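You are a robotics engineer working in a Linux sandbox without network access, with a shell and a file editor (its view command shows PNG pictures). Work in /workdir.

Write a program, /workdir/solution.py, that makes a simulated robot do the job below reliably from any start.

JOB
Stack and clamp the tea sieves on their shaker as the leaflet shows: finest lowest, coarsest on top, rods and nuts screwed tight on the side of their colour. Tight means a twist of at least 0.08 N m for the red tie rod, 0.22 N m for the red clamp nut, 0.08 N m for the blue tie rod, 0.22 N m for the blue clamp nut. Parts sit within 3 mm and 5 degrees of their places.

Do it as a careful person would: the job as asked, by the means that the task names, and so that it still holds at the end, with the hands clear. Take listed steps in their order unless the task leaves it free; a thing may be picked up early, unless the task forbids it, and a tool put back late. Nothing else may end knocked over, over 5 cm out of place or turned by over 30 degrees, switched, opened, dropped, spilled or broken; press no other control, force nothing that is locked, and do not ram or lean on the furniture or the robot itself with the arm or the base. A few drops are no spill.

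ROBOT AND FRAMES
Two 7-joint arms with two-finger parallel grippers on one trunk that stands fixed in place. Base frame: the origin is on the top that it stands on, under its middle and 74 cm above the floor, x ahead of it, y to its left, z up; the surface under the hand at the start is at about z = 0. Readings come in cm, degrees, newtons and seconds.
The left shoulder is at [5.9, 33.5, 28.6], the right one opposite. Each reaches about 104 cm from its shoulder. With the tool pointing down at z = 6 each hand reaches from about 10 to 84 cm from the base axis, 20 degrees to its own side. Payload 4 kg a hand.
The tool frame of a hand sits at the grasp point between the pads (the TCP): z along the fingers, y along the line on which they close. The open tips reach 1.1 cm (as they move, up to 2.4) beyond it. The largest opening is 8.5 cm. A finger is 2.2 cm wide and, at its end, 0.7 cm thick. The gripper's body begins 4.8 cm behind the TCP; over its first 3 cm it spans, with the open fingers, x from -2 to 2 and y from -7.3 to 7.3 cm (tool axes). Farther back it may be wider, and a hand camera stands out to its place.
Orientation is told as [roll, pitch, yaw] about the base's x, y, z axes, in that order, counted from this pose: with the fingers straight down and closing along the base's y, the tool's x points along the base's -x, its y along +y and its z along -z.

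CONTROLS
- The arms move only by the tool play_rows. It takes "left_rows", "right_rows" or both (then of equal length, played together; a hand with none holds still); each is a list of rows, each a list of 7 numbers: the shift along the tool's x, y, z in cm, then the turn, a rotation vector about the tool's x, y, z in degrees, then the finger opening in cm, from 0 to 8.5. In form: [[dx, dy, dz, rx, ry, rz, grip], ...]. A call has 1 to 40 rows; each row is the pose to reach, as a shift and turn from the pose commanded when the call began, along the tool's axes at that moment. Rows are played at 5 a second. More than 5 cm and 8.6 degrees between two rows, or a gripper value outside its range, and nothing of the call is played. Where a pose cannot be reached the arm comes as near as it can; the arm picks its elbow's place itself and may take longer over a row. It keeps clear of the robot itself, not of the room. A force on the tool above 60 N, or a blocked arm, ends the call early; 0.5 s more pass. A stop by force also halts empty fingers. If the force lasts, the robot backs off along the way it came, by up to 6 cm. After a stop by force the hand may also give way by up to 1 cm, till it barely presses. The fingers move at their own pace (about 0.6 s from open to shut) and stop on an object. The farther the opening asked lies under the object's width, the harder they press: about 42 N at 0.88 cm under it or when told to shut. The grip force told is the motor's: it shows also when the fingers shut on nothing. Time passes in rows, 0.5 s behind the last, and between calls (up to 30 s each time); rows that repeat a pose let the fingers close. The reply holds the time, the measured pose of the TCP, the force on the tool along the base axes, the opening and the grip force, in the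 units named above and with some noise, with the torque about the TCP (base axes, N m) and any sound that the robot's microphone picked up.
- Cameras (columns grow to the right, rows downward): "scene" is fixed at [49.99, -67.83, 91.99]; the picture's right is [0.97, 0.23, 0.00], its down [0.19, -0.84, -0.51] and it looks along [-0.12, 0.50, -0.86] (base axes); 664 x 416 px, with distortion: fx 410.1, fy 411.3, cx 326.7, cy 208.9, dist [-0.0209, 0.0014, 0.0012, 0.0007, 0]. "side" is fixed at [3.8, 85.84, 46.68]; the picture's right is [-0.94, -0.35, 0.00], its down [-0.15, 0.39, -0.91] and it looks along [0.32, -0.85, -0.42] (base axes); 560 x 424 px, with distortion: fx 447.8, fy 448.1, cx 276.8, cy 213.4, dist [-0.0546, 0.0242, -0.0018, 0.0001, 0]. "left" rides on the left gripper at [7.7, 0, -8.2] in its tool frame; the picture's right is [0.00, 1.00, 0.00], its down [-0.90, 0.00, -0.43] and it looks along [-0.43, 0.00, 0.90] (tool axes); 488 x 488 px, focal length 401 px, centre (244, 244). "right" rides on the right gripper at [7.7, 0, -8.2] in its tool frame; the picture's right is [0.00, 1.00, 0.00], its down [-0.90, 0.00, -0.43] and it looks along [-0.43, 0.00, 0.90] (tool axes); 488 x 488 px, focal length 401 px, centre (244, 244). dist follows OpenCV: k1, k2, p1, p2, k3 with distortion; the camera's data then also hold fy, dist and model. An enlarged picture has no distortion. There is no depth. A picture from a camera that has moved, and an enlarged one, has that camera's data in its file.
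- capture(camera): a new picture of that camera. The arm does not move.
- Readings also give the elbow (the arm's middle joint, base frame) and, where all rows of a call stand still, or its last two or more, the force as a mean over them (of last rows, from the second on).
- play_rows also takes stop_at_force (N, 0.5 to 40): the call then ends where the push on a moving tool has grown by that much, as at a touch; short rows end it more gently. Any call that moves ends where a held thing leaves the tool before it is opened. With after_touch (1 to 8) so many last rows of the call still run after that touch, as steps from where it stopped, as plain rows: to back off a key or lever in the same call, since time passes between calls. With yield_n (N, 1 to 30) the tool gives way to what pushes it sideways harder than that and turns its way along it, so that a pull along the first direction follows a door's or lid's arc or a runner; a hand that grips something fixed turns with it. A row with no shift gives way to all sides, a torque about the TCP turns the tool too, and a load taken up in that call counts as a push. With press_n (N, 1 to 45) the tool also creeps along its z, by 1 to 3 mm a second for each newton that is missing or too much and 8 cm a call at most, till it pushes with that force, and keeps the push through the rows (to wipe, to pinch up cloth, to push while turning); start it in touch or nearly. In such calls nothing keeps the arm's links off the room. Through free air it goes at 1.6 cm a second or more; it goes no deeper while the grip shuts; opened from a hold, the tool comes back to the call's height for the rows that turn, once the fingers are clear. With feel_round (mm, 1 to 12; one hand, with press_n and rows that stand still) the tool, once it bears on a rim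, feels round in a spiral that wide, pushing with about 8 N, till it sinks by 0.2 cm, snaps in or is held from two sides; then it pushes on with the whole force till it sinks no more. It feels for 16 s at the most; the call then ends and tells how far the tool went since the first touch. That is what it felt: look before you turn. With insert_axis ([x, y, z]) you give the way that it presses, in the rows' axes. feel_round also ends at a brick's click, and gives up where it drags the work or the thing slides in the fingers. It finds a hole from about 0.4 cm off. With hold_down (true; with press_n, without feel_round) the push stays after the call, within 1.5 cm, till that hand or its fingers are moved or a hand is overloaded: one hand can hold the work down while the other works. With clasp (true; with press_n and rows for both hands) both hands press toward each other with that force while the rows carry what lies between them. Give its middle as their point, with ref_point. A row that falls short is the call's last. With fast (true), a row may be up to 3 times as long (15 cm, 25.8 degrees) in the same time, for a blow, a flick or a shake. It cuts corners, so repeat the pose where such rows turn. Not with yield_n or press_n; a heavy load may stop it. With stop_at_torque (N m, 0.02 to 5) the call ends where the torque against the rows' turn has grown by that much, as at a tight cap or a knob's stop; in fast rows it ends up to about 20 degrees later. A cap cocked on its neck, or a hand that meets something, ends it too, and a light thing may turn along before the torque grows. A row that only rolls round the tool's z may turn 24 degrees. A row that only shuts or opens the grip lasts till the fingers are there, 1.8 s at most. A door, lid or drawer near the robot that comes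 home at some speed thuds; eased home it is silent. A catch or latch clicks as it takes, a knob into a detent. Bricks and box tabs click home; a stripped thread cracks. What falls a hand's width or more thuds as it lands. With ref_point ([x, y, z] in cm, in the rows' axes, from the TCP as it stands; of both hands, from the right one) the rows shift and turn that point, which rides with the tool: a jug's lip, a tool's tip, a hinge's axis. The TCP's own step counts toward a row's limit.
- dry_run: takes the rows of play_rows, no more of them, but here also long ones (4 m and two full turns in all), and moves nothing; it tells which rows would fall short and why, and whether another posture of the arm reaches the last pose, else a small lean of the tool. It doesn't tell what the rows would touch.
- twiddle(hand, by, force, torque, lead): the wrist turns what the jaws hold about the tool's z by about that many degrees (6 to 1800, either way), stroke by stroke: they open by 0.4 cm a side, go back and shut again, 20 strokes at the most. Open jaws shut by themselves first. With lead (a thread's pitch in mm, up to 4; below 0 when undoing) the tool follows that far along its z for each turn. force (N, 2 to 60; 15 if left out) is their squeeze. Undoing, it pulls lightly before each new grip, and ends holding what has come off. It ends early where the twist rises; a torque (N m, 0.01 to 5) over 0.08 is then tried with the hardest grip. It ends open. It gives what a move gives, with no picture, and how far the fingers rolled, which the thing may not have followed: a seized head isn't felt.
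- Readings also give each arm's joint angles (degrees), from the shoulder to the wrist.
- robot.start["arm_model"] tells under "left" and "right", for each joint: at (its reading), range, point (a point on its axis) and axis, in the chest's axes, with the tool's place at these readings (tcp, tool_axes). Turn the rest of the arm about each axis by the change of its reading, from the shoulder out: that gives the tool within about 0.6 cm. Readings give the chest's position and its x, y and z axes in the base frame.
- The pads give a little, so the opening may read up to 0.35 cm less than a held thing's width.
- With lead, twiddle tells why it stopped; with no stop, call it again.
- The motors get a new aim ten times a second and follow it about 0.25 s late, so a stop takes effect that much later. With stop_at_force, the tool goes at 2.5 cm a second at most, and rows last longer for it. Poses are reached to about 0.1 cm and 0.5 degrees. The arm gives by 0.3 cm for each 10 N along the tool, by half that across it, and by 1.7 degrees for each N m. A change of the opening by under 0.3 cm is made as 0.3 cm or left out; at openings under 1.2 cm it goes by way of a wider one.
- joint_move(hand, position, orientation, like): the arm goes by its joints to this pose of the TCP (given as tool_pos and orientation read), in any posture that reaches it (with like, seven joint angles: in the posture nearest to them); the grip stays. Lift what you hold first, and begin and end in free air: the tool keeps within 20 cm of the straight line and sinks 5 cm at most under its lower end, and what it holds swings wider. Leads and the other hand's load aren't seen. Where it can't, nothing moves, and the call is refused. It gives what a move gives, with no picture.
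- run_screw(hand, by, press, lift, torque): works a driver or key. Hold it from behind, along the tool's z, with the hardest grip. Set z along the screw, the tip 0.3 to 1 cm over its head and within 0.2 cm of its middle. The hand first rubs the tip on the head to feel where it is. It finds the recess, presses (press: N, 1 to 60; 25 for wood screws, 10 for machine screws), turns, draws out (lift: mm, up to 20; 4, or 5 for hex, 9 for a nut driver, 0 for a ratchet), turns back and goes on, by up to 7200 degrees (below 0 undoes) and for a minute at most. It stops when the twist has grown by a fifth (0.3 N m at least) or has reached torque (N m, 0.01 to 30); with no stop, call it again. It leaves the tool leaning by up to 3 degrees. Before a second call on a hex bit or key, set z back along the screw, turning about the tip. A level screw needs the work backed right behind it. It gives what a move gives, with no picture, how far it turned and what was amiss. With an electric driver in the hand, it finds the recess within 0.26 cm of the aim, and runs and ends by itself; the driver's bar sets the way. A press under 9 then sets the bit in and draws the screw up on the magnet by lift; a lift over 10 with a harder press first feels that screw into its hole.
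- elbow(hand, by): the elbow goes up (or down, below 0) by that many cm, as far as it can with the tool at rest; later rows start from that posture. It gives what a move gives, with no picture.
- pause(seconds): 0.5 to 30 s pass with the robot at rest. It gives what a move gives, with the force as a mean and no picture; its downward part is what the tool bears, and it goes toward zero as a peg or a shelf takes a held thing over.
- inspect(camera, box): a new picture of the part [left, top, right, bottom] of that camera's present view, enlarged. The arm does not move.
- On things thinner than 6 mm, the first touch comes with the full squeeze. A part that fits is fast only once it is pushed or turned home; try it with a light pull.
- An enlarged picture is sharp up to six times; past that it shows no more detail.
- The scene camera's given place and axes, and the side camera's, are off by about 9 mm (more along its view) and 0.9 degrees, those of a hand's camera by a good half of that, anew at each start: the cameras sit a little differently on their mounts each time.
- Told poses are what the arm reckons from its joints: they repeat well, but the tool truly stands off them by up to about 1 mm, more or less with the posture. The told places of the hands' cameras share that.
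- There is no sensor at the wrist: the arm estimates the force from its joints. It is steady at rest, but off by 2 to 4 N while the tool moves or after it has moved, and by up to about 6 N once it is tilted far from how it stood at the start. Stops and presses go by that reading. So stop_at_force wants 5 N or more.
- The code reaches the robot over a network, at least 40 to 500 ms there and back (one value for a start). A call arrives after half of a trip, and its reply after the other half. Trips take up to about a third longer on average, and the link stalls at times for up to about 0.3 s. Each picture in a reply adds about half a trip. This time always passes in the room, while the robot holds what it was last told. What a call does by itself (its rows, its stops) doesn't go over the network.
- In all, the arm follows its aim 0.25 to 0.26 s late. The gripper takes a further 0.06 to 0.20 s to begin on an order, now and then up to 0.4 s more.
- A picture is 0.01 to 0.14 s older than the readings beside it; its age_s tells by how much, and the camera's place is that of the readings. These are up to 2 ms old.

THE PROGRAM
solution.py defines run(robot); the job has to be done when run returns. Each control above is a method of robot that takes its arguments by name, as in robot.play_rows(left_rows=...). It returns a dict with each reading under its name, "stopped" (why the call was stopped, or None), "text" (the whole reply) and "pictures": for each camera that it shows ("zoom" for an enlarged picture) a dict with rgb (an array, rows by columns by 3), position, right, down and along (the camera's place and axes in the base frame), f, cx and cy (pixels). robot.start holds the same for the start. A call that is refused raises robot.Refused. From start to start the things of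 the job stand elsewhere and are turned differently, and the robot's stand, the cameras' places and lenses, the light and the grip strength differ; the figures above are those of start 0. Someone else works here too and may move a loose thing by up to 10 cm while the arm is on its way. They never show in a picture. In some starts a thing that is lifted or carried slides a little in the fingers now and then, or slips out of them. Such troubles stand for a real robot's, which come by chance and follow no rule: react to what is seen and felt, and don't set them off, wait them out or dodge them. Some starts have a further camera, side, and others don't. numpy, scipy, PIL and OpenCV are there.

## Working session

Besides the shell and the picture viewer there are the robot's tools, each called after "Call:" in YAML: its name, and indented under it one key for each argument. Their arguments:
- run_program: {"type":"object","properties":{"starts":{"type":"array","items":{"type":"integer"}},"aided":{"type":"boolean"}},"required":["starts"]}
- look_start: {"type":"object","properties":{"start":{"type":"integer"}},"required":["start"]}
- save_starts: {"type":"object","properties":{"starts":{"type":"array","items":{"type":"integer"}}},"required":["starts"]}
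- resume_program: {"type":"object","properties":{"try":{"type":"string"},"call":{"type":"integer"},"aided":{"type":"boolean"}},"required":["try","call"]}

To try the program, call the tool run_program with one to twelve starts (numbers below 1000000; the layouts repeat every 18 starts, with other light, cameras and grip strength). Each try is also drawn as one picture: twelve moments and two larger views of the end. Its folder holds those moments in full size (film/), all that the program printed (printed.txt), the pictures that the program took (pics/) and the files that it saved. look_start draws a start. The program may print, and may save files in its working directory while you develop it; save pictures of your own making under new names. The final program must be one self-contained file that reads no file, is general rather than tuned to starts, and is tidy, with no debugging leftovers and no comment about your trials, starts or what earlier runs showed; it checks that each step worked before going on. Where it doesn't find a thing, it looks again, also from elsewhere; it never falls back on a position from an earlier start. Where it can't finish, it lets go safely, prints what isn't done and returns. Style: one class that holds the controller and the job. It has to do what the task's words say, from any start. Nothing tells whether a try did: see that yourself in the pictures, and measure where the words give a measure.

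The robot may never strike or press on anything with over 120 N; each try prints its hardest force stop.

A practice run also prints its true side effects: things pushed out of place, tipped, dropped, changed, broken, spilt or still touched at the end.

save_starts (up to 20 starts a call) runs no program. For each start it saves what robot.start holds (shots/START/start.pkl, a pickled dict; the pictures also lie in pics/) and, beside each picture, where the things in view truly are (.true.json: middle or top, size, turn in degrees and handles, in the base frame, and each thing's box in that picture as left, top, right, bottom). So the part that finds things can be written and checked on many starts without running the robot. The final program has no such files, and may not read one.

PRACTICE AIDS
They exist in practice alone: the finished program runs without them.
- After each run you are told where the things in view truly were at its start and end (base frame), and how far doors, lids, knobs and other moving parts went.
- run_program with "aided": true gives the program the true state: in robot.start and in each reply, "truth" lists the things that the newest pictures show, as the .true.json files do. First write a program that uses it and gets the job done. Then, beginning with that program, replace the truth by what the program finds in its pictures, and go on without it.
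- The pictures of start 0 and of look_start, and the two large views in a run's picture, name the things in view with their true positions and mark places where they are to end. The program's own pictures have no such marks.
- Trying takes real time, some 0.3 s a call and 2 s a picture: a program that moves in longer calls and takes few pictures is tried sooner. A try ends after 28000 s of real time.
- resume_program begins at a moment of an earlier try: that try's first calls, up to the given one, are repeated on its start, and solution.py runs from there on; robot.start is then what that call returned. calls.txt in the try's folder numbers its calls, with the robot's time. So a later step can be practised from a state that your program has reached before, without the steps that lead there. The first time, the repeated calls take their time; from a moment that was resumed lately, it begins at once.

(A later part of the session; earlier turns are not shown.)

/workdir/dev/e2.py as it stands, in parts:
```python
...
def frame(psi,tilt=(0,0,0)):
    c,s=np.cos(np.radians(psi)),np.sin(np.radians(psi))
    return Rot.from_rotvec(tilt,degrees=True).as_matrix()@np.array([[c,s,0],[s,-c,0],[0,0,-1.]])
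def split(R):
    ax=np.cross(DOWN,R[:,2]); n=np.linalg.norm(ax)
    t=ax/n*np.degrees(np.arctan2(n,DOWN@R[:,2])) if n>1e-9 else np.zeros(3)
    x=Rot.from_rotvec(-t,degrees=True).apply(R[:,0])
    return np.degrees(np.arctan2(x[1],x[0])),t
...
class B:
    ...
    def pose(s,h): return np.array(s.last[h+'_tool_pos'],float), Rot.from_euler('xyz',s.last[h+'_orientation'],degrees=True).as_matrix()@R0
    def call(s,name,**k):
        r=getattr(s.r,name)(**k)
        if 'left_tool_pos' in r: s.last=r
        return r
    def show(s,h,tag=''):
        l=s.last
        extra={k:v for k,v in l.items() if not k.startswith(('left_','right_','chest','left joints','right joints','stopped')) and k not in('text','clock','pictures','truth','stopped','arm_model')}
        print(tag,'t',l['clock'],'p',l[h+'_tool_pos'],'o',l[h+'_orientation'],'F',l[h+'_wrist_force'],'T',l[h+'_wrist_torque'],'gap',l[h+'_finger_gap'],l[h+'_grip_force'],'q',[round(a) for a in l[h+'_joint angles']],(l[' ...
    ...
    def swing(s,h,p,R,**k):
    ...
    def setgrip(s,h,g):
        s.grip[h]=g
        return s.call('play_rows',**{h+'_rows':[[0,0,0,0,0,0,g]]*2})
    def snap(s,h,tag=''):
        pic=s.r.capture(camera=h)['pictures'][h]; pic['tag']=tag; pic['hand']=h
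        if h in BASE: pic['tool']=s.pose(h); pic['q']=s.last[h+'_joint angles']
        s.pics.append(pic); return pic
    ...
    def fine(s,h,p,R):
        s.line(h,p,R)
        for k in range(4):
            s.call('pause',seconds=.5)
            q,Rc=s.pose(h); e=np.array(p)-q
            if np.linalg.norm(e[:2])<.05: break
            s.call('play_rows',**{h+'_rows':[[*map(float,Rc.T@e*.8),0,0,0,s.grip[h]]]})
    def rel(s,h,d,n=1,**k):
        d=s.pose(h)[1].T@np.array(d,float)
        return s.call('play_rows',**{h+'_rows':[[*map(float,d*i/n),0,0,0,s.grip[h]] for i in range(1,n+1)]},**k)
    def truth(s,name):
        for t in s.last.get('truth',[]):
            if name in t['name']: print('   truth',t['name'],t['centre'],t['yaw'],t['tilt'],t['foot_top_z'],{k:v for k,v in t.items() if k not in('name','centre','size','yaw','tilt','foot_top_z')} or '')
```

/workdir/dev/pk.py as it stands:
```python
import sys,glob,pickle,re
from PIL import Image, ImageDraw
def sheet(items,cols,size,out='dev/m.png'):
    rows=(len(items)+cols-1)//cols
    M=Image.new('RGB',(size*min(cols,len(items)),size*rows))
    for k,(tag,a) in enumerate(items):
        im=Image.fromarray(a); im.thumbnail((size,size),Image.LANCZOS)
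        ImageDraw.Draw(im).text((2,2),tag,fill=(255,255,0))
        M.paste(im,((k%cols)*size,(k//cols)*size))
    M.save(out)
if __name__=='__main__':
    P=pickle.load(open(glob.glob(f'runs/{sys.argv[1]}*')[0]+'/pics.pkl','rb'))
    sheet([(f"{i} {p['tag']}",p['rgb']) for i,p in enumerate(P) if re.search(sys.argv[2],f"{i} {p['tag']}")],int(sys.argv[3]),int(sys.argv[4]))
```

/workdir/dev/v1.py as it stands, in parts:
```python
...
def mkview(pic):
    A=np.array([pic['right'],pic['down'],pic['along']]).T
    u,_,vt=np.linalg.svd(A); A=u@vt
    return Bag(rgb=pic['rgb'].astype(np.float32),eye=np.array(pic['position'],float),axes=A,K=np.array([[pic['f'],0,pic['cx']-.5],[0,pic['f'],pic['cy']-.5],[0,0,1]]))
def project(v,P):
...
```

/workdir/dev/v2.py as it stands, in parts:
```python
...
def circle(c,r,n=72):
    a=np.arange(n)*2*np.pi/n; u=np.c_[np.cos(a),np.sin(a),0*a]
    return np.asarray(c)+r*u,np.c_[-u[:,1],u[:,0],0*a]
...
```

View /workdir/dev/m.png

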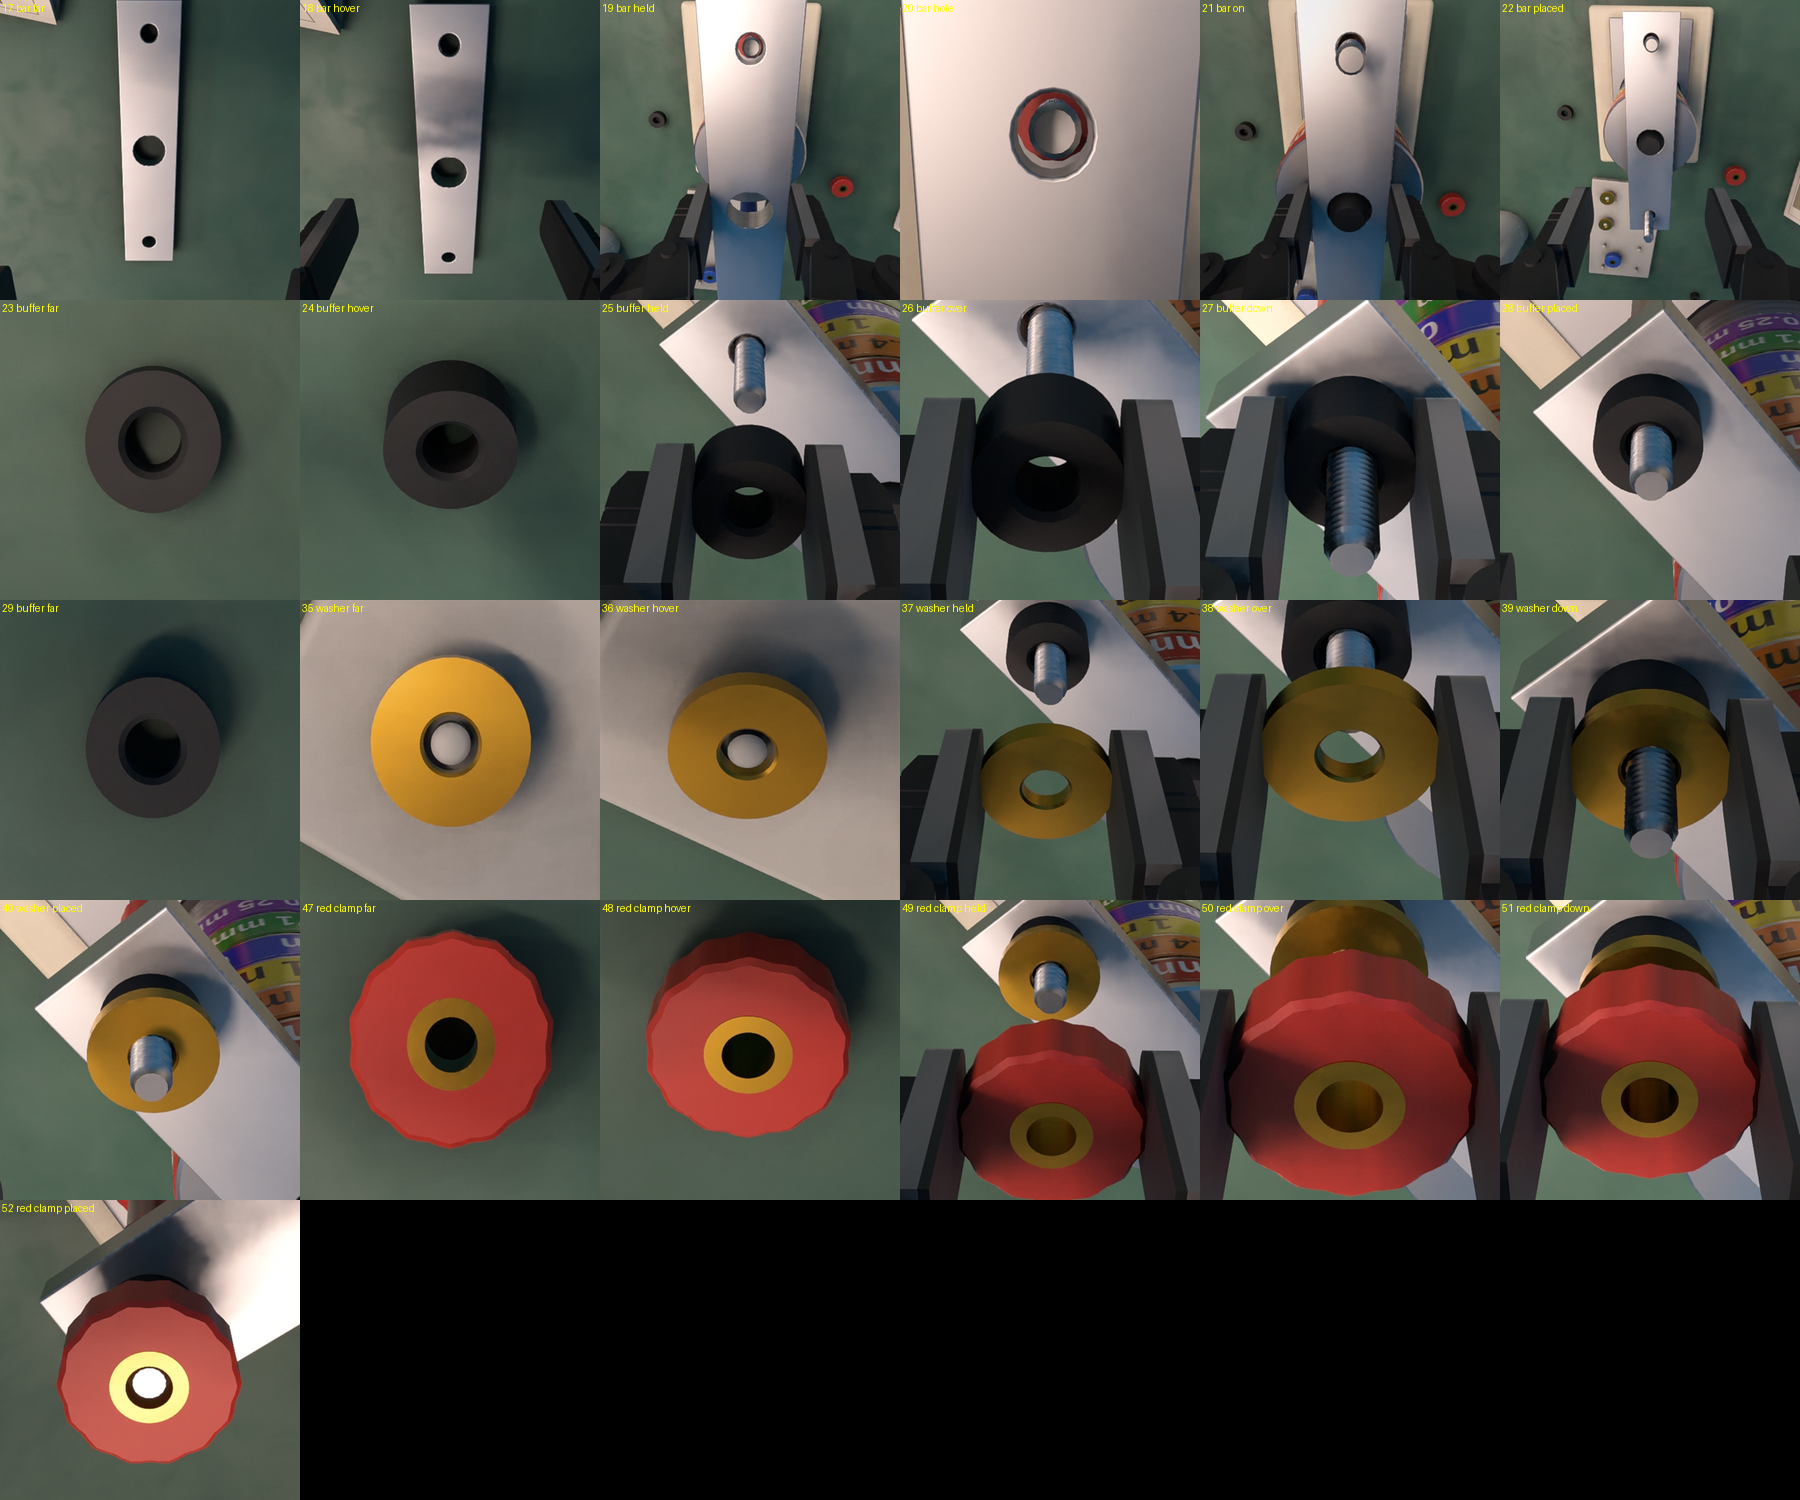

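```bash
cd /workdir && cat > dev/e3.py <<'EOF'
import sys
def run(robot):
    sys.stdout=open('log.txt','w',buffering=1)
    b=B(robot); h='right'
    nut=b.pose(h)[0][2]>22
    name,dia=('red clamp',3.4) if nut else ('red tie',1.6)
    def st():
        t=[t for t in b.last['truth'] if name in t['name']]
        snd=[l for l in b.last['text'].split('\n') if not l.startswith(('left','right','chest','clock'))]
        return f"{b.last[h+'_orientation'][2]:.0f}/{t[0]['yaw'] if t else None}/{b.last[h+'_wrist_torque'][2]}{snd or ''}"
    def steps(a,n):
        o=[]
        for i in range(n):
            b.call('play_rows',**{h+'_rows':[[0,0,0,0,0,a,b.grip[h]]]}); o.append(st())
        print(' '.join(o))
    if nut:
        b.setgrip(h,5.5); b.rel(h,[0,0,5],2); b.swing(h,[34.48,2,30],frame(130)); b.fine(h,[34.48,2,24.6],frame(130))
    else:
        b.swing(h,b.pose(h)[0],frame(130))
    b.snap(h)
    print('free'); steps(3,5)
    b.setgrip(h,dia-1.2); b.show(h); print('held'); steps(1,8); steps(3,8); steps(8,16)
    b.setgrip(h,dia+1); print('free'); steps(3,3)
    for tq in (.35,.6,1.0,2.0):
        r=b.call('twiddle',hand=h,by=200,force=15,torque=tq,lead=1.25); b.show(h,f'twiddle {tq}'); print(st()); b.truth(name)
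EOF
cat dev/e2.py dev/e3.py > solution.py
```

```text
(no output)
```

Call:
resume_program:
  try: "010_start0"
  call: 116
  aided: true

```text
start 0: the program ran to its end; ended at 563 s after 48 calls; force stops 0; side effects: none; picture: runs/011_start0/film.png
truly, at the start (base frame, cm): steel receiver pan middle [49.3, 12.1, 1.3], turned 22.0 degrees; purple test sieve middle [30.6, 16.5, 1.3], turned -61.0 degrees; blue test sieve middle [12.6, -16.7, 1.3], turned -77.0 degrees; green test sieve middle [46.9, 39.2, 1.3], turned 13.0 degrees; yellow test sieve middle [12.1, 15.2, 1.3], turned 90.0 degrees; orange test sieve middle [14.6, -0.4, 1.3], turned 48.0 degrees; red test sieve middle [23.3, 37.4, 1.3], turned 124.0 degrees; sieve lid middle [54.3, 25.0, 1.4], turned -168.0 degrees; clamp bar middle [54.0, -35.0, 0.6], turned 11.0 degrees; rubber buffer middle [21.4, -8.8, 0.6], turned 109.0 degrees; brass washer middle [27.2, -23.9, 2.0], turned -97.0 degrees; rubber buffer middle [45.6, -52.6, 0.6], turned 87.0 degrees; brass washer middle [26.5, -29.8, 2.0], turned -97.0 degrees; red tie rod middle [32.8, -36.6, 10.1], turned -97.0 degrees; blue tie rod middle [32.1, -42.6, 10.1], turned -97.0 degrees; red clamp nut middle [49.3, -19.5, 0.8], turned 146.0 degrees
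truly, at the end (base frame, cm): steel receiver pan middle [49.3, 12.1, 1.3], turned 22.0 degrees; purple test sieve middle [30.6, 16.5, 1.3], turned -61.0 degrees; blue test sieve middle [12.6, -16.7, 1.3], turned -77.0 degrees; green test sieve middle [46.9, 39.2, 1.3], turned 13.0 degrees; yellow test sieve middle [12.1, 15.2, 1.3], turned 90.0 degrees; orange test sieve middle [14.6, -0.4, 1.3], turned 48.0 degrees; red test sieve middle [23.3, 37.4, 1.3], turned 124.0 degrees; sieve lid middle [54.3, 25.0, 1.4], turned -168.0 degrees; clamp bar middle [54.0, -35.0, 0.6], turned 11.0 degrees; rubber buffer middle [21.4, -8.8, 0.6], turned 109.0 degrees; brass washer middle [27.2, -23.9, 2.0], turned -97.0 degrees; rubber buffer middle [45.6, -52.6, 0.6], turned 87.0 degrees; brass washer middle [26.5, -29.8, 2.0], turned -97.0 degrees; red tie rod middle [34.5, 2.0, 14.2], turned -94.0 degrees; blue tie rod middle [32.1, -42.6, 10.1], turned -97.0 degrees; red clamp nut middle [49.3, -19.5, 0.8], turned 146.0 degrees
```

Call:
resume_program:
  try: "010_start0"
  call: 661
  aided: true

```text
start 0: the program ran to its end; ended at 2010 s after 54 calls; force stops 0; side effects: none; picture: runs/012_start0/film.png
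truly, at the start (base frame, cm): steel receiver pan middle [49.3, 12.1, 1.3], turned 22.0 degrees; purple test sieve middle [30.6, 16.5, 1.3], turned -61.0 degrees; blue test sieve middle [12.6, -16.7, 1.3], turned -77.0 degrees; green test sieve middle [46.9, 39.2, 1.3], turned 13.0 degrees; yellow test sieve middle [12.1, 15.2, 1.3], turned 90.0 degrees; orange test sieve middle [14.6, -0.4, 1.3], turned 48.0 degrees; red test sieve middle [23.3, 37.4, 1.3], turned 124.0 degrees; sieve lid middle [54.3, 25.0, 1.4], turned -168.0 degrees; clamp bar middle [54.0, -35.0, 0.6], turned 11.0 degrees; rubber buffer middle [21.4, -8.8, 0.6], turned 109.0 degrees; brass washer middle [27.2, -23.9, 2.0], turned -97.0 degrees; rubber buffer middle [45.6, -52.6, 0.6], turned 87.0 degrees; brass washer middle [26.5, -29.8, 2.0], turned -97.0 degrees; red tie rod middle [32.8, -36.6, 10.1], turned -97.0 degrees; blue tie rod middle [32.1, -42.6, 10.1], turned -97.0 degrees; red clamp nut middle [49.3, -19.5, 0.8], turned 146.0 degrees
truly, at the end (base frame, cm): steel receiver pan middle [34.5, -5.1, 6.2], turned 23.0 degrees; purple test sieve middle [34.5, -5.0, 8.1], turned -61.0 degrees; blue test sieve middle [34.4, -5.1, 11.9], turned -110.0 degrees; green test sieve middle [34.5, -5.1, 10.0], turned 13.0 degrees; yellow test sieve middle [34.5, -5.1, 13.8], turned 123.0 degrees; orange test sieve middle [34.5, -5.0, 15.7], turned 16.0 degrees; red test sieve middle [34.5, -5.1, 17.6], turned 92.0 degrees; sieve lid middle [34.5, -5.1, 19.6], turned 159.0 degrees; clamp bar middle [34.4, -5.0, 19.8], turned 90.0 degrees; rubber buffer middle [34.4, 2.0, 20.9], turned 94.0 degrees; brass washer middle [34.4, 2.0, 21.7], turned -78.0 degrees; rubber buffer middle [34.5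, -12.0, 21.1], turned 109.0 degrees; brass washer middle [34.5, -12.1, 21.9], turned -113.0 degrees; red tie rod middle [34.5, 2.0, 14.2], turned -96.0 degrees; blue tie rod middle [34.5, -12.0, 14.2], turned -91.0 degrees; red clamp nut middle [34.5, 2.0, 22.7], turned -43.0 degrees
```

```bash
cd /workdir; for d in $(ls -d runs/* | tail -2); do cat $d/log.txt | sed 's/q \[[^]]*\]//'; done
```

```text
free
-53/-92.0/-0.06 -56/-92.0/-0.2 -59/-92.0/-0.1 -62/-92.0/-0.11 -65/-92.0/-0.14
 t 391.9 p [34.5, 1.96, 19.33] o [-0.1, -0.2, -64.9] F [-1.8, 0.4, 0.2] T [-0.03, 0.03, -0.15] gap 1.55 41.4   
held
-66/-92.0/0.09 -66/-93.0/0.12 -67/-94.0/0.07 -69/-95.0/0.08 -69/-96.0/-0.08 -70/-96.0/0.04 -71/-96.0/0.11 -72/-96.0/0.13
-75/-96.0/0.14 -78/-96.0/0.04 -82/-96.0/0.13 -84/-96.0/0.06 -87/-96.0/0.16 -90/-96.0/0.25 -93/-96.0/0.17 -96/-96.0/0.09
-104/-96.0/-0.09 -112/-96.0/-0.04 -121/-96.0/0.05 -128/-96.0/0.2 -136/-96.0/0.16 -145/-96.0/0.2 -152/-96.0/0.19 -160/-96.0/0.0 -168/-96.0/0.21 -176/-96.0/0.03 176/-96.0/0.12 168/-96.0/0.15 160/-96.0/0.09 152/-96.0/0.0 143/-96.0/0.16 136/-96.0/0.09
free
132/-96.0/-0.08 129/-96.0/-0.01 126/-96.0/-0.18
twiddle 0.35 t 470.6 p [34.5, 1.99, 19.31] o [0.0, 0.1, 177.2] F [0.9, 1.7, -0.4] T [-0.16, 0.11, -0.1] gap 2.48 0.0  the twist at the wrist rose to the torque asked for {'fingers rolled': 110.0, 'strokes': 5}
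177/-96.0/-0.1['fingers rolled: 110.0', 'strokes: 5', 'stopped: the twist at the wrist rose to the torque asked for']
   truth red tie rod [34.5, 2.0, 14.2] -96.0 0 [5.0, 23.3] 
twiddle 0.6 t 508.5 p [34.46, 1.98, 19.36] o [0.0, 0.1, 157.5] F [-1.4, -0.1, 0.6] T [-0.01, -0.19, -0.24] gap 2.48 0.1  it turns too hard, or the strokes slip, at about 0.29 N m {'fingers rolled': 160.0, 'strokes': 5}
158/-96.0/-0.24['fingers rolled: 160.0', 'strokes: 5', 'stopped: it turns too hard, or the strokes slip, at about 0.29 N m']
   truth red tie rod [34.5, 2.0, 14.2] -96.0 0 [5.0, 23.3] 
twiddle 1.0 t 528.5 p [34.45, 1.93, 19.35] o [-0.1, 0.1, 137.6] F [-1.6, 1.8, -0.1] T [-0.15, -0.36, -0.2] gap 2.48 0.1   {'fingers rolled': 200.0, 'strokes': 3}
138/-96.0/-0.2['fingers rolled: 200.0', 'strokes: 3']
   truth red tie rod [34.5, 2.0, 14.2] -96.0 0 [5.0, 23.3] 
twiddle 2.0 t 563.2 p [34.5, 1.97, 19.41] o [0.0, 0.2, -177.2] F [-0.8, 1.6, 0.0] T [-0.18, -0.13, -0.14] gap 2.48 0.1  it turns too hard, or the strokes slip, at about 0.31 N m {'fingers rolled': 120.0, 'strokes': 5}
-177/-94.0/-0.14['fingers rolled: 120.0', 'strokes: 5', 'stopped: it turns too hard, or the strokes slip, at about 0.31 N m']
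   truth red tie rod [34.5, 2.0, 14.2] -94.0 0 [5.0, 23.3] 
free
-53/56.0/0.06 -56/56.0/-0.14 -59/56.0/-0.12 -62/56.0/-0.14 -65/56.0/0.0
 t 1897.7 p [34.47, 2.0, 24.56] o [0.0, 0.0, -65.1] F [-1.5, 3.3, 2.0] T [-0.27, -0.15, -0.01] gap 3.36 41.8   
held
-66/55.0/0.17 -66/54.0/0.23 -67/54.0/0.33 -68/53.0/0.38 -69/51.0/0.38 -70/51.0/0.45 -71/49.0/0.35 -72/48.0/0.46
-75/45.0/0.32 -78/42.0/0.26 -81/40.0/0.38 -84/37.0/0.27 -87/33.0/0.22 -90/31.0/0.22 -93/28.0/0.32 -96/25.0/0.39
-104/17.0/0.32 -112/9.0/0.27 -120/1.0/0.42 -128/-7.0/0.35 -136/-14.0/0.41 -144/-22.0/0.38 -152/-30.0/0.3 -160/-38.0/0.35 -168/-39.0/0.39 -177/-39.0/-0.03 176/-40.0/0.46 169/-43.0/0.81 160/-43.0/0.46 152/-43.0/0.54 143/-43.0/0.35 136/-43.0/0.57
free
132/-43.0/-0.13 129/-43.0/-0.09 126/-43.0/-0.1
twiddle 0.35 t 1951.7 p [34.56, 1.95, 24.52] o [0.0, 0.1, 121.4] F [-1.6, 1.9, -0.1] T [-0.07, -0.24, -0.29] gap 4.96 0.2  the twist at the wrist rose to the torque asked for {'fingers rolled': 1.0, 'strokes': 2}
121/-40.0/-0.29['fingers rolled: 1.0', 'strokes: 2', 'stopped: the twist at the wrist rose to the torque asked for']
   truth red clamp nut [34.5, 2.0, 22.7] -40.0 0 [21.8, 23.5] 
twiddle 0.6 t 1964.5 p [34.53, 1.94, 24.54] o [0.1, 0.2, 100.1] F [-0.3, 2.7, 1.6] T [-0.28, -0.06, -0.2] gap 5.08 0.1  the twist at the wrist rose to the torque asked for {'fingers rolled': 10.0, 'strokes': 2}
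100/-41.0/-0.2['fingers rolled: 10.0', 'strokes: 2', 'stopped: the twist at the wrist rose to the torque asked for']
   truth red clamp nut [34.5, 2.0, 22.7] -41.0 0 [21.8, 23.5] 
twiddle 1.0 t 1988.0 p [34.54, 1.86, 24.51] o [0.1, 0.0, 80.5] F [-0.4, 4.1, 0.6] T [-0.28, -0.07, -0.18] gap 4.87 0.0   {'fingers rolled': 200.0, 'strokes': 2}
80/-43.0/-0.18['fingers rolled: 200.0', 'strokes: 2']
   truth red clamp nut [34.5, 2.0, 22.7] -43.0 0 [21.8, 23.5] 
twiddle 2.0 t 2010.0 p [34.48, 2.06, 24.53] o [0.0, -0.1, 62.1] F [-2.4, 2.1, 1.5] T [-0.29, -0.31, -0.15] gap 5.04 0.0   {'fingers rolled': 200.0, 'strokes': 2}
62/-43.0/-0.15['fingers rolled: 200.0', 'strokes: 2']
   truth red clamp nut [34.5, 2.0, 22.7] -43.0 0 [21.8, 23.5] 
```

```bash
cd /workdir && cat > dev/t2.py <<'EOF'
for f in('e2','v1','v2'): exec(open(f'dev/{f}.py').read())
import glob,sys; sys.path.insert(0,'dev'); from pk import sheet
items=[]
for run in sorted(glob.glob('runs/007*')):
    P=[p for p in pickle.load(open(run+'/pics.pkl','rb')) if p['tag']=='survey']
    for p in (P[2],P[6]):
        im=cv2.GaussianBlur(p['rgb'].astype(np.float32),(0,0),1.2)+8
        a=np.log(im[...,1]/im[...,0]); b=np.log(im[...,1]/im[...,2])
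        m=(a>.1)&(b>0)&(b<.4)
        print(run[-7:],p['hand'],np.median(im[m],0).round()-8,np.percentile(a[m],[2,50,98]).round(2),np.percentile(b[m],[2,50,98]).round(2),np.percentile((a+b)[m],[1,5,50,99]).round(2))
        g=a*.4+b*.6; g0=np.median(g[m])
        t=(g>.5*g0)&(g<1.9*g0)&(a>.03)&(b>-.08)
        o=p['rgb'].copy(); o[t]=o[t]//3+np.array([120,0,120],np.uint8); items.append((run[-7:],o))
sheet(items,6,330)
EOF
python3 dev/t2.py
```

```text
_start0 left [59. 72. 59.] [0.1  0.18 0.29] [0.06 0.17 0.2 ] [0.16 0.27 0.36 0.48]
_start0 right [77. 95. 81.] [0.1  0.2  0.32] [0.06 0.14 0.16] [0.2  0.25 0.34 0.43]
_start1 left [64. 83. 67.] [0.12 0.21 0.33] [0.02 0.19 0.22] [0.16 0.27 0.4  0.52]
_start1 right [65. 89. 75.] [0.14 0.27 0.38] [0.08 0.16 0.19] [0.23 0.32 0.43 0.52]
start13 left [79. 99. 84.] [0.11 0.2  0.29] [0.12 0.16 0.18] [0.25 0.28 0.35 0.45]
start13 right [71. 88. 72.] [0.1  0.19 0.27] [0.1  0.18 0.2 ] [0.25 0.29 0.36 0.44]
_start4 left [ 84. 105.  87.] [0.11 0.18 0.28] [0.06 0.17 0.2 ] [0.18 0.27 0.35 0.45]
_start4 right [ 88. 108.  90.] [0.11 0.2  0.34] [0.04 0.16 0.19] [0.21 0.27 0.37 0.46]
_start7 left [63. 80. 63.] [0.11 0.19 0.32] [0.11 0.22 0.24] [0.26 0.32 0.41 0.51]
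_start7 right [ 81. 106.  88.] [0.12 0.24 0.34] [0.11 0.17 0.2 ] [0.27 0.31 0.41 0.5 ]
_start8 left [ 84. 104.  89.] [0.11 0.18 0.27] [0.11 0.14 0.17] [0.23 0.25 0.32 0.42]
_start8 right [107. 136. 114.] [0.1  0.21 0.31] [0.08 0.16 0.18] [0.22 0.27 0.37 0.46]
```

View /workdir/dev/m.png

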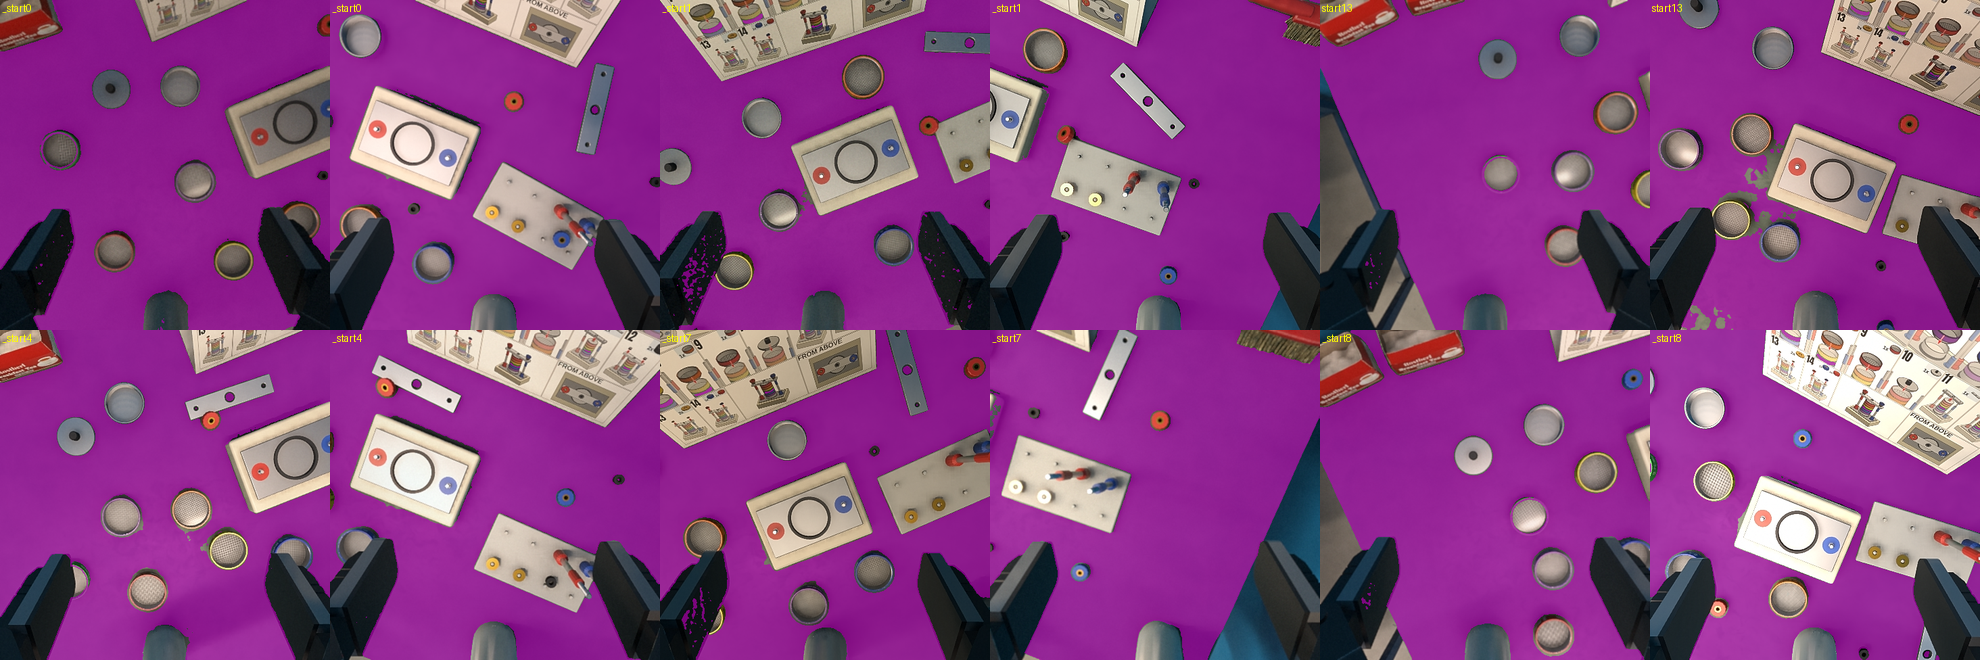

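```bash
cd /workdir && cat > src/00_head.py <<'EOF'
"""Stack the tea sieves on their shaker and clamp them, in the order of the leaflet.

Lengths are in cm and angles in degrees. A part's pose is the middle of its underside (pos)
and its axes (rot). The heading of a hand is the direction in which its camera stands out.
"""
from types import SimpleNamespace as Bag

import cv2
import numpy as np
from scipy import ndimage
from scipy.optimize import least_squares, linear_sum_assignment
from scipy.spatial.transform import Rotation

UP = np.array([0.0, 0.0, 1.0])
LEVEL = np.eye(3)
HANDS = ("left", "right")
OUTWARD = {"left": 1, "right": -1}

# The hand camera's nominal place and its right, down and viewing directions, in the tool frame.
EYE = np.array([7.7, 0.0, -8.17])
EYE_AXES = np.array([[0.0, 1.0, 0.0], [-0.9024, 0.0, -0.4309], [-0.4309, 0.0, 0.9024]]).T

# The shaker: height of its plate, distance of a stud from its middle, radius of a colour mark.
PLATE_Z, STUD_REACH, MARK_RADIUS = 5.0, 7.0, 1.68

# Half sections (radius, height) of the round parts.
SECTIONS = {
    "sieve": [(0, .65), (3.38, .65), (3.38, 2.3), (3.58, 2.5), (3.79, 2.5), (3.79, .6), (3.3, .6),
              (3.3, 0), (3.1, 0), (3.1, .5), (0, .5)],
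    "pan": [(0, .2), (3.38, .2), (3.38, 2.3), (3.58, 2.5), (3.79, 2.5), (3.79, 0), (0, 0)],
    "lid": [(0, 2.7), (.7, 2.7), (.9, 2.5), (.9, 1.0), (3.7, 1.0), (3.79, .9), (3.79, .6),
            (3.3, .6), (3.3, 0), (0, 0)],
    "buffer": [(.45, .1), (.45, 1.1), (.55, 1.2), (1.09, 1.2), (1.09, 0), (.55, 0)],
    "washer": [(.43, .07), (.43, .33), (.5, .4), (1.29, .4), (1.29, 0), (.5, 0)],
    "nut": [(.42, 0), (.42, 1.6), (.72, 1.6), (1.53, 1.6), (1.64, 1.5), (1.64, .4), (.72, .4),
            (.72, 0)],
    "rod": [(0, 18.3), (.31, 18.3), (.39, 18.1), (.39, 14.0), (.79, 14.0), (.79, 10.0), (.6, 10.0),
            (.6, 3.6), (1.18, 3.0), (1.18, 0), (0, 0)],
    "mark": [(0, 0), (MARK_RADIUS, 0), (0, -.1)],
}
# The clamp bar: half length, half width, thickness, and its holes (place, radius).
BAR_SIZE = (8.7, 1.8, 1.2)
BAR_HOLES = ((-STUD_REACH, .6), (0.0, 1.15), (STUD_REACH, .6))


class SieveStacker:
    """The controller of both arms, their sight and the job."""

EOF
cat > src/20_geom.py <<'EOF'
    # ------------------------------------------------------------------ geometry

    @staticmethod
    def wrap(angle):
        return (angle + 180.0) % 360.0 - 180.0

    @staticmethod
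    def toward(angle):
        """The level unit vector (or vectors) of a direction."""
        angle = np.radians(angle)
        return np.stack([np.cos(angle), np.sin(angle), np.zeros_like(angle)], axis=-1)

    @staticmethod
    def bearing(vector):
        return np.degrees(np.arctan2(vector[1], vector[0]))

    @staticmethod
    def turn(rotation_vector):
        return Rotation.from_rotvec(rotation_vector, degrees=True).as_matrix()

    @staticmethod
    def turn_vector(rot):
        return Rotation.from_matrix(rot).as_rotvec(degrees=True)

    @staticmethod
    def lean_of(axis):
        """The rotation vector that takes the vertical onto this axis."""
        normal = np.array([-axis[1], axis[0], 0.0])
        sine = np.linalg.norm(normal)
        if sine < 1e-9:
            return np.array([0.0 if axis[2] > 0 else 180.0, 0.0, 0.0])
        return normal / sine * np.degrees(np.arctan2(sine, axis[2]))

    @staticmethod
    def tilt(rot):
        return np.degrees(np.arccos(np.clip(rot[2, 2], -1, 1)))

    def frame(self, heading, lean=(0.0, 0.0, 0.0)):
        """The tool's axes with the fingers down, at a heading, leaned by a rotation vector."""
        upright = np.array([self.toward(heading), self.toward(heading - 90.0), -UP]).T
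        return self.turn(lean) @ upright

    def heading_and_lean(self, rot):
        lean = self.lean_of(-rot[:, 2])
        return self.bearing(self.turn(-lean) @ rot[:, 0]), lean

EOF
cat > src/50_fit.py <<'EOF'
    # ------------------------------------------------------------------ pictures and outlines

    def make_view(self, hand, picture, gap):
        """A picture with the pose of the hand that took it."""
        left, _, right = np.linalg.svd(np.array([picture[k] for k in ("right", "down", "along")]).T
                                       @ EYE_AXES.T)
        rot = left @ right
        lens = np.array([[picture["f"], 0, picture["cx"] - 0.5],
                         [0, picture["f"], picture["cy"] - 0.5], [0, 0, 1]])
        view = Bag(hand=hand, rgb=np.asarray(picture["rgb"], np.float32), lens=lens, gap=gap,
                   tool_rot=rot, tool_pos=np.array(picture["position"], float) - rot @ EYE)
        return self.mounted(view, self.mount[hand])

    def mounted(self, view, mount):
        """Sets a view's camera pose from the shift and turn of the camera on its mount."""
        view.eye = view.tool_pos + view.tool_rot @ (EYE + mount[:3])
        view.axes = view.tool_rot @ self.turn(mount[3:]) @ EYE_AXES
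        return view

    @staticmethod
    def project(view, points):
        rays = (points - view.eye) @ (view.axes @ view.lens.T)
        return rays[..., :2] / np.maximum(rays[..., 2:], 0.5)

    @staticmethod
    def cast(view, pixels, height):
        """Where the rays through these pixels meet a level plane."""
        rays = np.c_[pixels, np.ones(len(pixels))] @ (view.axes @ np.linalg.inv(view.lens)).T
        return view.eye + rays * ((height - view.eye[2]) / rays[:, 2:])

    @staticmethod
    def read(image, pixels):
        """The image's values at pixels given as an array [.., n, 2]."""
        grid = pixels.reshape(-1, pixels.shape[-2], 2).astype(np.float32)
        values = [cv2.remap(image, grid[i:i + 30000], None, cv2.INTER_LINEAR)
                  for i in range(0, len(grid), 30000)]
        return np.concatenate(values).reshape(pixels.shape[:-1] + image.shape[2:])

    def in_sight(self, view, points, border=3):
        """Which points fall inside the picture and are not behind the fingers."""
        pixels = self.project(view, points)
        size = np.array(view.rgb.shape[1::-1])
        seen = np.all((pixels > border) & (pixels < size - 1 - border), axis=-1)
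        eye = (view.eye - view.tool_pos) @ view.tool_rot
        rays = (points - view.eye) @ view.tool_rot + 1e-9
        half, tip = view.gap / 2 - 0.08, self.finger_reach(view.gap) + 0.08
        for wide, thick, end in ((1.2, 0.9, tip), (1.2, 1.6, tip - 0.5), (2.1, 3.6, tip - 3.8)):
            for side in (-1, 1):
                a = (np.array([-wide, side * half, -6.0]) - eye) / rays
                b = (np.array([wide, side * (half + thick), end]) - eye) / rays
                enter, leave = np.minimum(a, b).max(-1), np.maximum(a, b).min(-1)
                seen &= ~((enter < leave) & (enter < 1) & (leave > 0))
        return seen

    def solid(self, kind, points):
        """Which points, in a part's own frame, lie inside its material."""
        x, y, z = np.moveaxis(points, -1, 0)
        if kind == "bar":
            inside = (abs(x) < BAR_SIZE[0] - .02) & (abs(y) < BAR_SIZE[1] - .02)
            for place, radius in BAR_HOLES:
                inside &= np.hypot(x - place, y) > radius + .02
            return inside & (z > .02) & (z < BAR_SIZE[2] - .02)
        if kind not in self.sections:
            grid = np.zeros((2000, 500), np.uint8)
            corners = np.round(np.array(SECTIONS[kind]) * 100 + (0, 50)).astype(np.int32)
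            self.sections[kind] = cv2.erode(cv2.fillPoly(grid, [corners], 1), np.ones((5, 5))) > 0
        return self.sections[kind][np.clip(z * 100 + 50.5, 0, 1999).astype(int),
                                   np.minimum(np.hypot(x, y) * 100 + 0.5, 499).astype(int)]

    def outline(self, view, kind, pos, rot):
        """Points and tangents, in the part's frame, of the edges that a view shows of a part."""
        eye = (view.eye - pos) @ rot
        rings, lines = [], []
        if kind == "bar":
            long, wide, thick = BAR_SIZE
            rings = [((place, 0, thick), radius) for place, radius in BAR_HOLES]
            corners = np.array([(long, wide), (-long, wide), (-long, -wide), (long, -wide)])
            lines = [(np.r_[corners[i - 1], z], np.r_[corners[i], z])
                     for i in range(4) for z in (0, thick)]
        else:
            section = SECTIONS[kind]
            rings = [((0, 0, z), radius) for radius, z in section if radius > 0]
            for (radius, z), (next_radius, next_z) in zip(section, section[1:]):
                if radius == next_radius and z > next_z + 0.5 and np.hypot(*eye[:2]) > radius + 2:
                    spread = np.degrees(np.arccos(radius / np.hypot(*eye[:2])))
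                    for flank in radius * self.toward(self.bearing(eye) + np.r_[-spread, spread]):
                        lines.append((flank + z * UP, flank + next_z * UP))
        points, tangents = [], []
        for middle, radius in rings:
            angles = np.linspace(0, 360, int(24 + 14 * radius), endpoint=False)
            points.append(middle + radius * self.toward(angles))
            tangents.append(self.toward(angles + 90))
        for start, end in lines:
            length = np.linalg.norm(end - start)
            points.append(np.linspace(start, end, int(3 + length / 0.35))[1:-1])
            tangents.append(np.tile((end - start) / length, (len(points[-1]), 1)))
        points, tangents = np.concatenate(points), np.concatenate(tangents)
        rays = (eye - points) / np.linalg.norm(eye - points, axis=1, keepdims=True)
        steps = np.linspace(0.2, 4.3 if kind == "rod" else 2.2, 40)[:, None, None] ** 2
        seen = ~self.solid(kind, points + steps * rays).any(0)
        seen &= self.in_sight(view, pos + points @ rot.T)
        return points[seen], tangents[seen]

    def draw(self, view, edges, pos, rot):
        """The pixels of a part's edge points and the edges' normals there."""
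        points, tangents = edges
        pixels = self.project(view, pos + points @ rot.T)
        along = self.project(view, pos + (points + 0.01 * tangents) @ rot.T) - pixels
        along /= np.linalg.norm(along, axis=1, keepdims=True) + 1e-12
        return pixels, along[:, ::-1] * (1, -1)

    @staticmethod
    def edge_field(rgb, blur):
        """Each pixel's edge direction, as cosine and sine of twice its angle, fading where flat."""
        shade = cv2.GaussianBlur(np.log(rgb + 25), (0, 0), blur)
        dx = cv2.Sobel(shade, cv2.CV_32F, 1, 0, scale=blur / 8)
        dy = cv2.Sobel(shade, cv2.CV_32F, 0, 1, scale=blur / 8)
        xx, yy, xy = (dx * dx).sum(2), (dy * dy).sum(2), (dx * dy).sum(2)
        near = cv2.GaussianBlur(xx + yy, (0, 0), 2 * blur)
        return np.dstack([xx - yy, 2 * xy]) / (0.5 * (xx + yy + near) + 0.035 ** 2)[..., None]

    def slide(self, view, kind, pos, rot, span):
        """Shifts a pose across the view, by up to span, to where its outline meets most edges."""
        edges = self.outline(view, kind, pos, rot)
        if len(edges[0]) < 12:
            return 0.0, pos
        middle = pos + rot @ edges[0].mean(0)
        scale = view.lens[0, 0] / max((middle - view.eye) @ view.axes[:, 2], 1.0)
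        step = max(1, round(span * scale / 22))
        fields = vars(view).setdefault("fields", {})
        if step not in fields:
            fields[step] = self.edge_field(view.rgb, max(1.0, 0.8 * step))
        pixels, normals = self.draw(view, edges, pos, rot)
        count = int(span * scale / step + 1)
        shifts = step * np.mgrid[-count:count + 1, -count:count + 1].reshape(2, -1).T
        wanted = np.c_[normals[:, 0] ** 2 - normals[:, 1] ** 2, 2 * normals.prod(1)]
        found = self.read(fields[step], shifts[:, None] + pixels)
        match = found.reshape(len(shifts), -1) @ wanted.ravel() / len(pixels)
        return match.max(), pos + view.axes[:, :2] @ shifts[match.argmax()] / scale

    def trace(self, view, pixels, normals, reach):
        """For each pixel the distance along its normal to the likeliest edge, and its strength."""
        if not hasattr(view, "shade"):
            view.shade = cv2.GaussianBlur(np.sqrt(view.rgb + 10), (0, 0), 0.9)
        steps = np.arange(-np.ceil(reach) - 2, np.ceil(reach) + 2.1, 0.5)
        across = pixels[:, None] + steps[:, None] * normals[:, None]
        along = (normals[:, ::-1] * (1, -1))[:, None]
        profile = sum(self.read(view.shade, across + k * along) for k in (-1.5, 0, 1.5)) / 3
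        slope = np.linalg.norm(ndimage.gaussian_filter1d(profile, 1.2, axis=1, order=1), axis=2) * 2
        before, here, after = slope[:, 2:-4], slope[:, 3:-3], slope[:, 4:-2]
        steps = steps[3:-3]
        merit = here / (here + 0.25) * np.exp(-0.7 * (steps / reach) ** 2)
        merit *= (here >= before) & (here > after)
        pick = np.arange(len(pixels)), merit.argmax(1)
        bend = np.minimum(before[pick] - 2 * here[pick] + after[pick], -1e-6)
        offsets = steps[pick[1]] + 0.25 * np.clip((before[pick] - after[pick]) / bend, -1, 1)
        return offsets, here[pick] * (merit[pick] > 0)

    def refine(self, view, kind, pos, rot, slack, about=None):
        """Pulls an outline onto the picture's edges.

        slack is how far the pose may stray from its first value (or from the place `about`): along
        x, y and z and round them. Returns the pose and the share of the outline that is borne out.
        """
        edges = self.outline(view, kind, pos, rot)
        if len(edges[0]) < 12:
            return Bag(pos=pos, rot=rot, share=0.0)
        pivot = edges[0].mean(0) * UP
        first_rot, first = rot, (pos if about is None else about) + rot @ pivot
        scale = view.lens[0, 0] / max((first - view.eye) @ view.axes[:, 2], 1.0)
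        grain = max(0.7, 0.015 * scale)

        def posed(change):
            turned = self.turn(change[3:]) @ first_rot
            return first + change[:3] - turned @ pivot, turned

        change = np.r_[pos + rot @ pivot - first, 0, 0, 0]
        stiffness = np.diag(1.0 / np.square(slack))
        for reach in grain * np.array([5, 4, 3, 3, 2, 2]):
            edges = self.outline(view, kind, *posed(change))
            if len(edges[0]) < 12:
                return Bag(pos=pos, rot=rot, share=0.0)
            pixels, normals = self.draw(view, edges, *posed(change))
            offsets, strength = self.trace(view, pixels, normals, reach)
            slopes = np.array([((self.draw(view, edges, *posed(change + nudge))[0] - pixels)
                                * normals).sum(1) for nudge in np.eye(6) * 0.01]).T * 100
            trust = strength ** 2 / (strength ** 2 + 0.1 ** 2)
            step = np.zeros(6)
            for _ in range(4):
                misses = offsets - slopes @ step
                weights = trust / (1 + (misses / (0.35 * reach)) ** 2) / (3 * grain) ** 2
                step = np.linalg.solve(slopes.T * weights @ slopes + stiffness,
                                       slopes.T @ (weights * offsets) - stiffness @ change)
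            change += step
        pos, rot = posed(change)
        return Bag(pos=pos, rot=rot, share=np.mean(trust * (abs(misses) < 1.2 * grain)))

    def fit(self, view, kind, guesses, span, slack, keep=3):
        """The best pose of a part in a view, starting from several guessed poses."""
        starts = [(*self.slide(view, kind, pos, rot, span), pos, rot) for pos, rot in guesses]
        starts.sort(key=lambda start: -start[0])
        fits = []
        for _, shifted, pos, rot in starts[:keep]:
            if kind != "rod" and slack[2] < slack[0]:
                shifted = self.cast(view, self.project(view, shifted[None]), pos[2])[0]
            fits.append(self.refine(view, kind, shifted, rot, slack, about=pos))
        return max(fits, key=lambda found: found.share)

    def solve_mount(self, views, middle, angle, mount):
        """The camera's mount and the shaker's place that best explain the colour marks seen."""
        sightings = []
        for view in views:
            for side in (1, -1):
                stud = middle + side * STUD_REACH * self.toward(angle)
                found = self.fit(view, "mark", [(stud, LEVEL)], 1.6, (5, 5, 1, .01, .01, .01))
                edges = self.outline(view, "mark", found.pos, LEVEL)
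                if found.share > 0.6 and len(edges[0]) > 30:
                    pixels, normals = self.draw(view, edges, found.pos, LEVEL)
                    offsets, _ = self.trace(view, pixels, normals, 1.5)
                    sightings.append((view, side, pixels + offsets[:, None] * normals))

        def misses(values):
            result = [values[:6] * 0.02]
            for view, side, pixels in sightings:
                stud = np.r_[values[6:8], PLATE_Z] + side * STUD_REACH * self.toward(values[8])
                rim = self.cast(self.mounted(view, values[:6]), pixels, PLATE_Z)
                result.append(np.linalg.norm(rim - stud, axis=1) - values[9])
            return np.concatenate(result)

        best = least_squares(misses, np.r_[mount, middle[:2], angle, MARK_RADIUS],
                             loss="soft_l1", f_scale=0.05)
        best = least_squares(misses, best.x, loss="cauchy", f_scale=0.04)
        agreeing = np.sum(abs(best.fun[6:]) < 0.08) / 47
        return Bag(mount=best.x[:6], middle=np.r_[best.x[6:8], PLATE_Z], angle=best.x[8],
                   marks=agreeing, spread=np.median(abs(best.fun)))

    @staticmethod
    def finger_reach(gap):
        """How far the finger tips stand beyond the TCP at an opening."""
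        return 2.4 - 5.715 + np.sqrt(5.715 ** 2 - (gap / 2 - 0.55) ** 2)

EOF
cat > dev/off.py <<'EOF'
import glob,pickle,sys,time
sys.path.insert(0,'dev')
from pk import sheet
exec(''.join(open(f).read() for f in sorted(glob.glob('src/*.py'))))
np.set_printoptions(suppress=True,linewidth=200,precision=2)
def blank():
    s=SieveStacker.__new__(SieveStacker); s.mount={h:np.zeros(6) for h in HANDS}; s.sections={}
    return s
def calibrated(run,verbose=False):
    s=blank(); A=pickle.load(open(run+'/pics.pkl','rb'))
    for h in HANDS:
        P=[p for p in A if p['tag']=='cal' and p['hand']==h]; t=time.time()
        r=s.solve_mount([s.make_view(h,p,8.5) for p in P],np.r_[P[0]['shaker'][0],5],P[0]['shaker'][1],np.zeros(6)); s.mount[h]=r.mount
        if verbose: print(run[-7:],h[0],r.mount,r.middle,'%.2f %.1f %.3f'%(r.angle,r.marks,r.spread),'%.1fs'%(time.time()-t))
    return s,A
def overlay(s,v,kind,f,up=1):
    im=cv2.resize(np.clip(v.rgb,0,255).astype(np.uint8),None,fx=up,fy=up,interpolation=cv2.INTER_CUBIC)
    e=s.outline(v,kind,f.pos,f.rot)
    if len(e[0]):
        px,n=s.draw(v,e,f.pos,f.rot)
        for p in (px+.5)*up-.5: cv2.circle(im,(int(p[0]*16),int(p[1]*16)),20,(0,255,255),-1,cv2.LINE_AA,4)
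    return im
EOF
cat > dev/t.py <<'EOF'
exec(open('dev/off.py').read())
for run in sorted(glob.glob('runs/007*')): calibrated(run,True)
EOF
python3 dev/t.py
```

```text
_start0 l [ 0.13  0.01 -0.75 -0.04 -0.13  0.43] [34.53 -4.97  5.  ] 89.95 11.7 0.007 0.3s
_start0 r [-0.11 -0.11  0.25  0.02 -0.08 -0.85] [34.47 -5.07  5.  ] 90.25 11.0 0.010 0.3s
_start1 l [ 0.01  0.11 -0.2  -0.07 -0.59 -0.16] [34.46 14.95  5.  ] 90.07 11.0 0.008 0.3s
_start1 r [-0.38 -0.3   0.12 -0.09  0.1   0.41] [34.51 14.97  5.  ] 90.07 12.0 0.008 0.3s
start13 l [ 0.39 -0.17 -1.17  0.16  0.02 -0.19] [ 34.49 -24.87   5.  ] 90.18 12.0 0.010 0.3s
start13 r [-0.59 -0.16  0.12 -0.39 -0.25  0.06] [ 34.44 -25.     5.  ] 90.22 9.8 0.007 0.3s
_start4 l [ 0.45 -0.22 -0.11 -0.1  -0.05 -0.01] [34.51 -5.    5.  ] 90.10 11.8 0.010 0.3s
_start4 r [-0.34  0.01 -0.14  0.32 -0.09 -0.23] [34.57 -5.08  5.  ] 89.58 11.0 0.007 0.3s
_start7 l [ 0.4   0.15 -0.2   0.55  0.14 -0.15] [34.51 25.01  5.  ] 90.14 11.0 0.013 0.3s
_start7 r [-0.18  0.18 -0.03  0.77 -0.69  0.66] [34.58 25.09  5.  ] 90.04 12.0 0.009 0.3s
_start8 l [-0.23 -0.49 -0.42 -0.05  0.26 -0.32] [ 29.56 -19.98   5.  ] 90.14 12.0 0.006 0.3s
_start8 r [ 0.28 -0.03  0.29 -0.07 -0.07 -0.26] [ 29.48 -20.09   5.  ] 89.92 11.0 0.008 0.3s
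```

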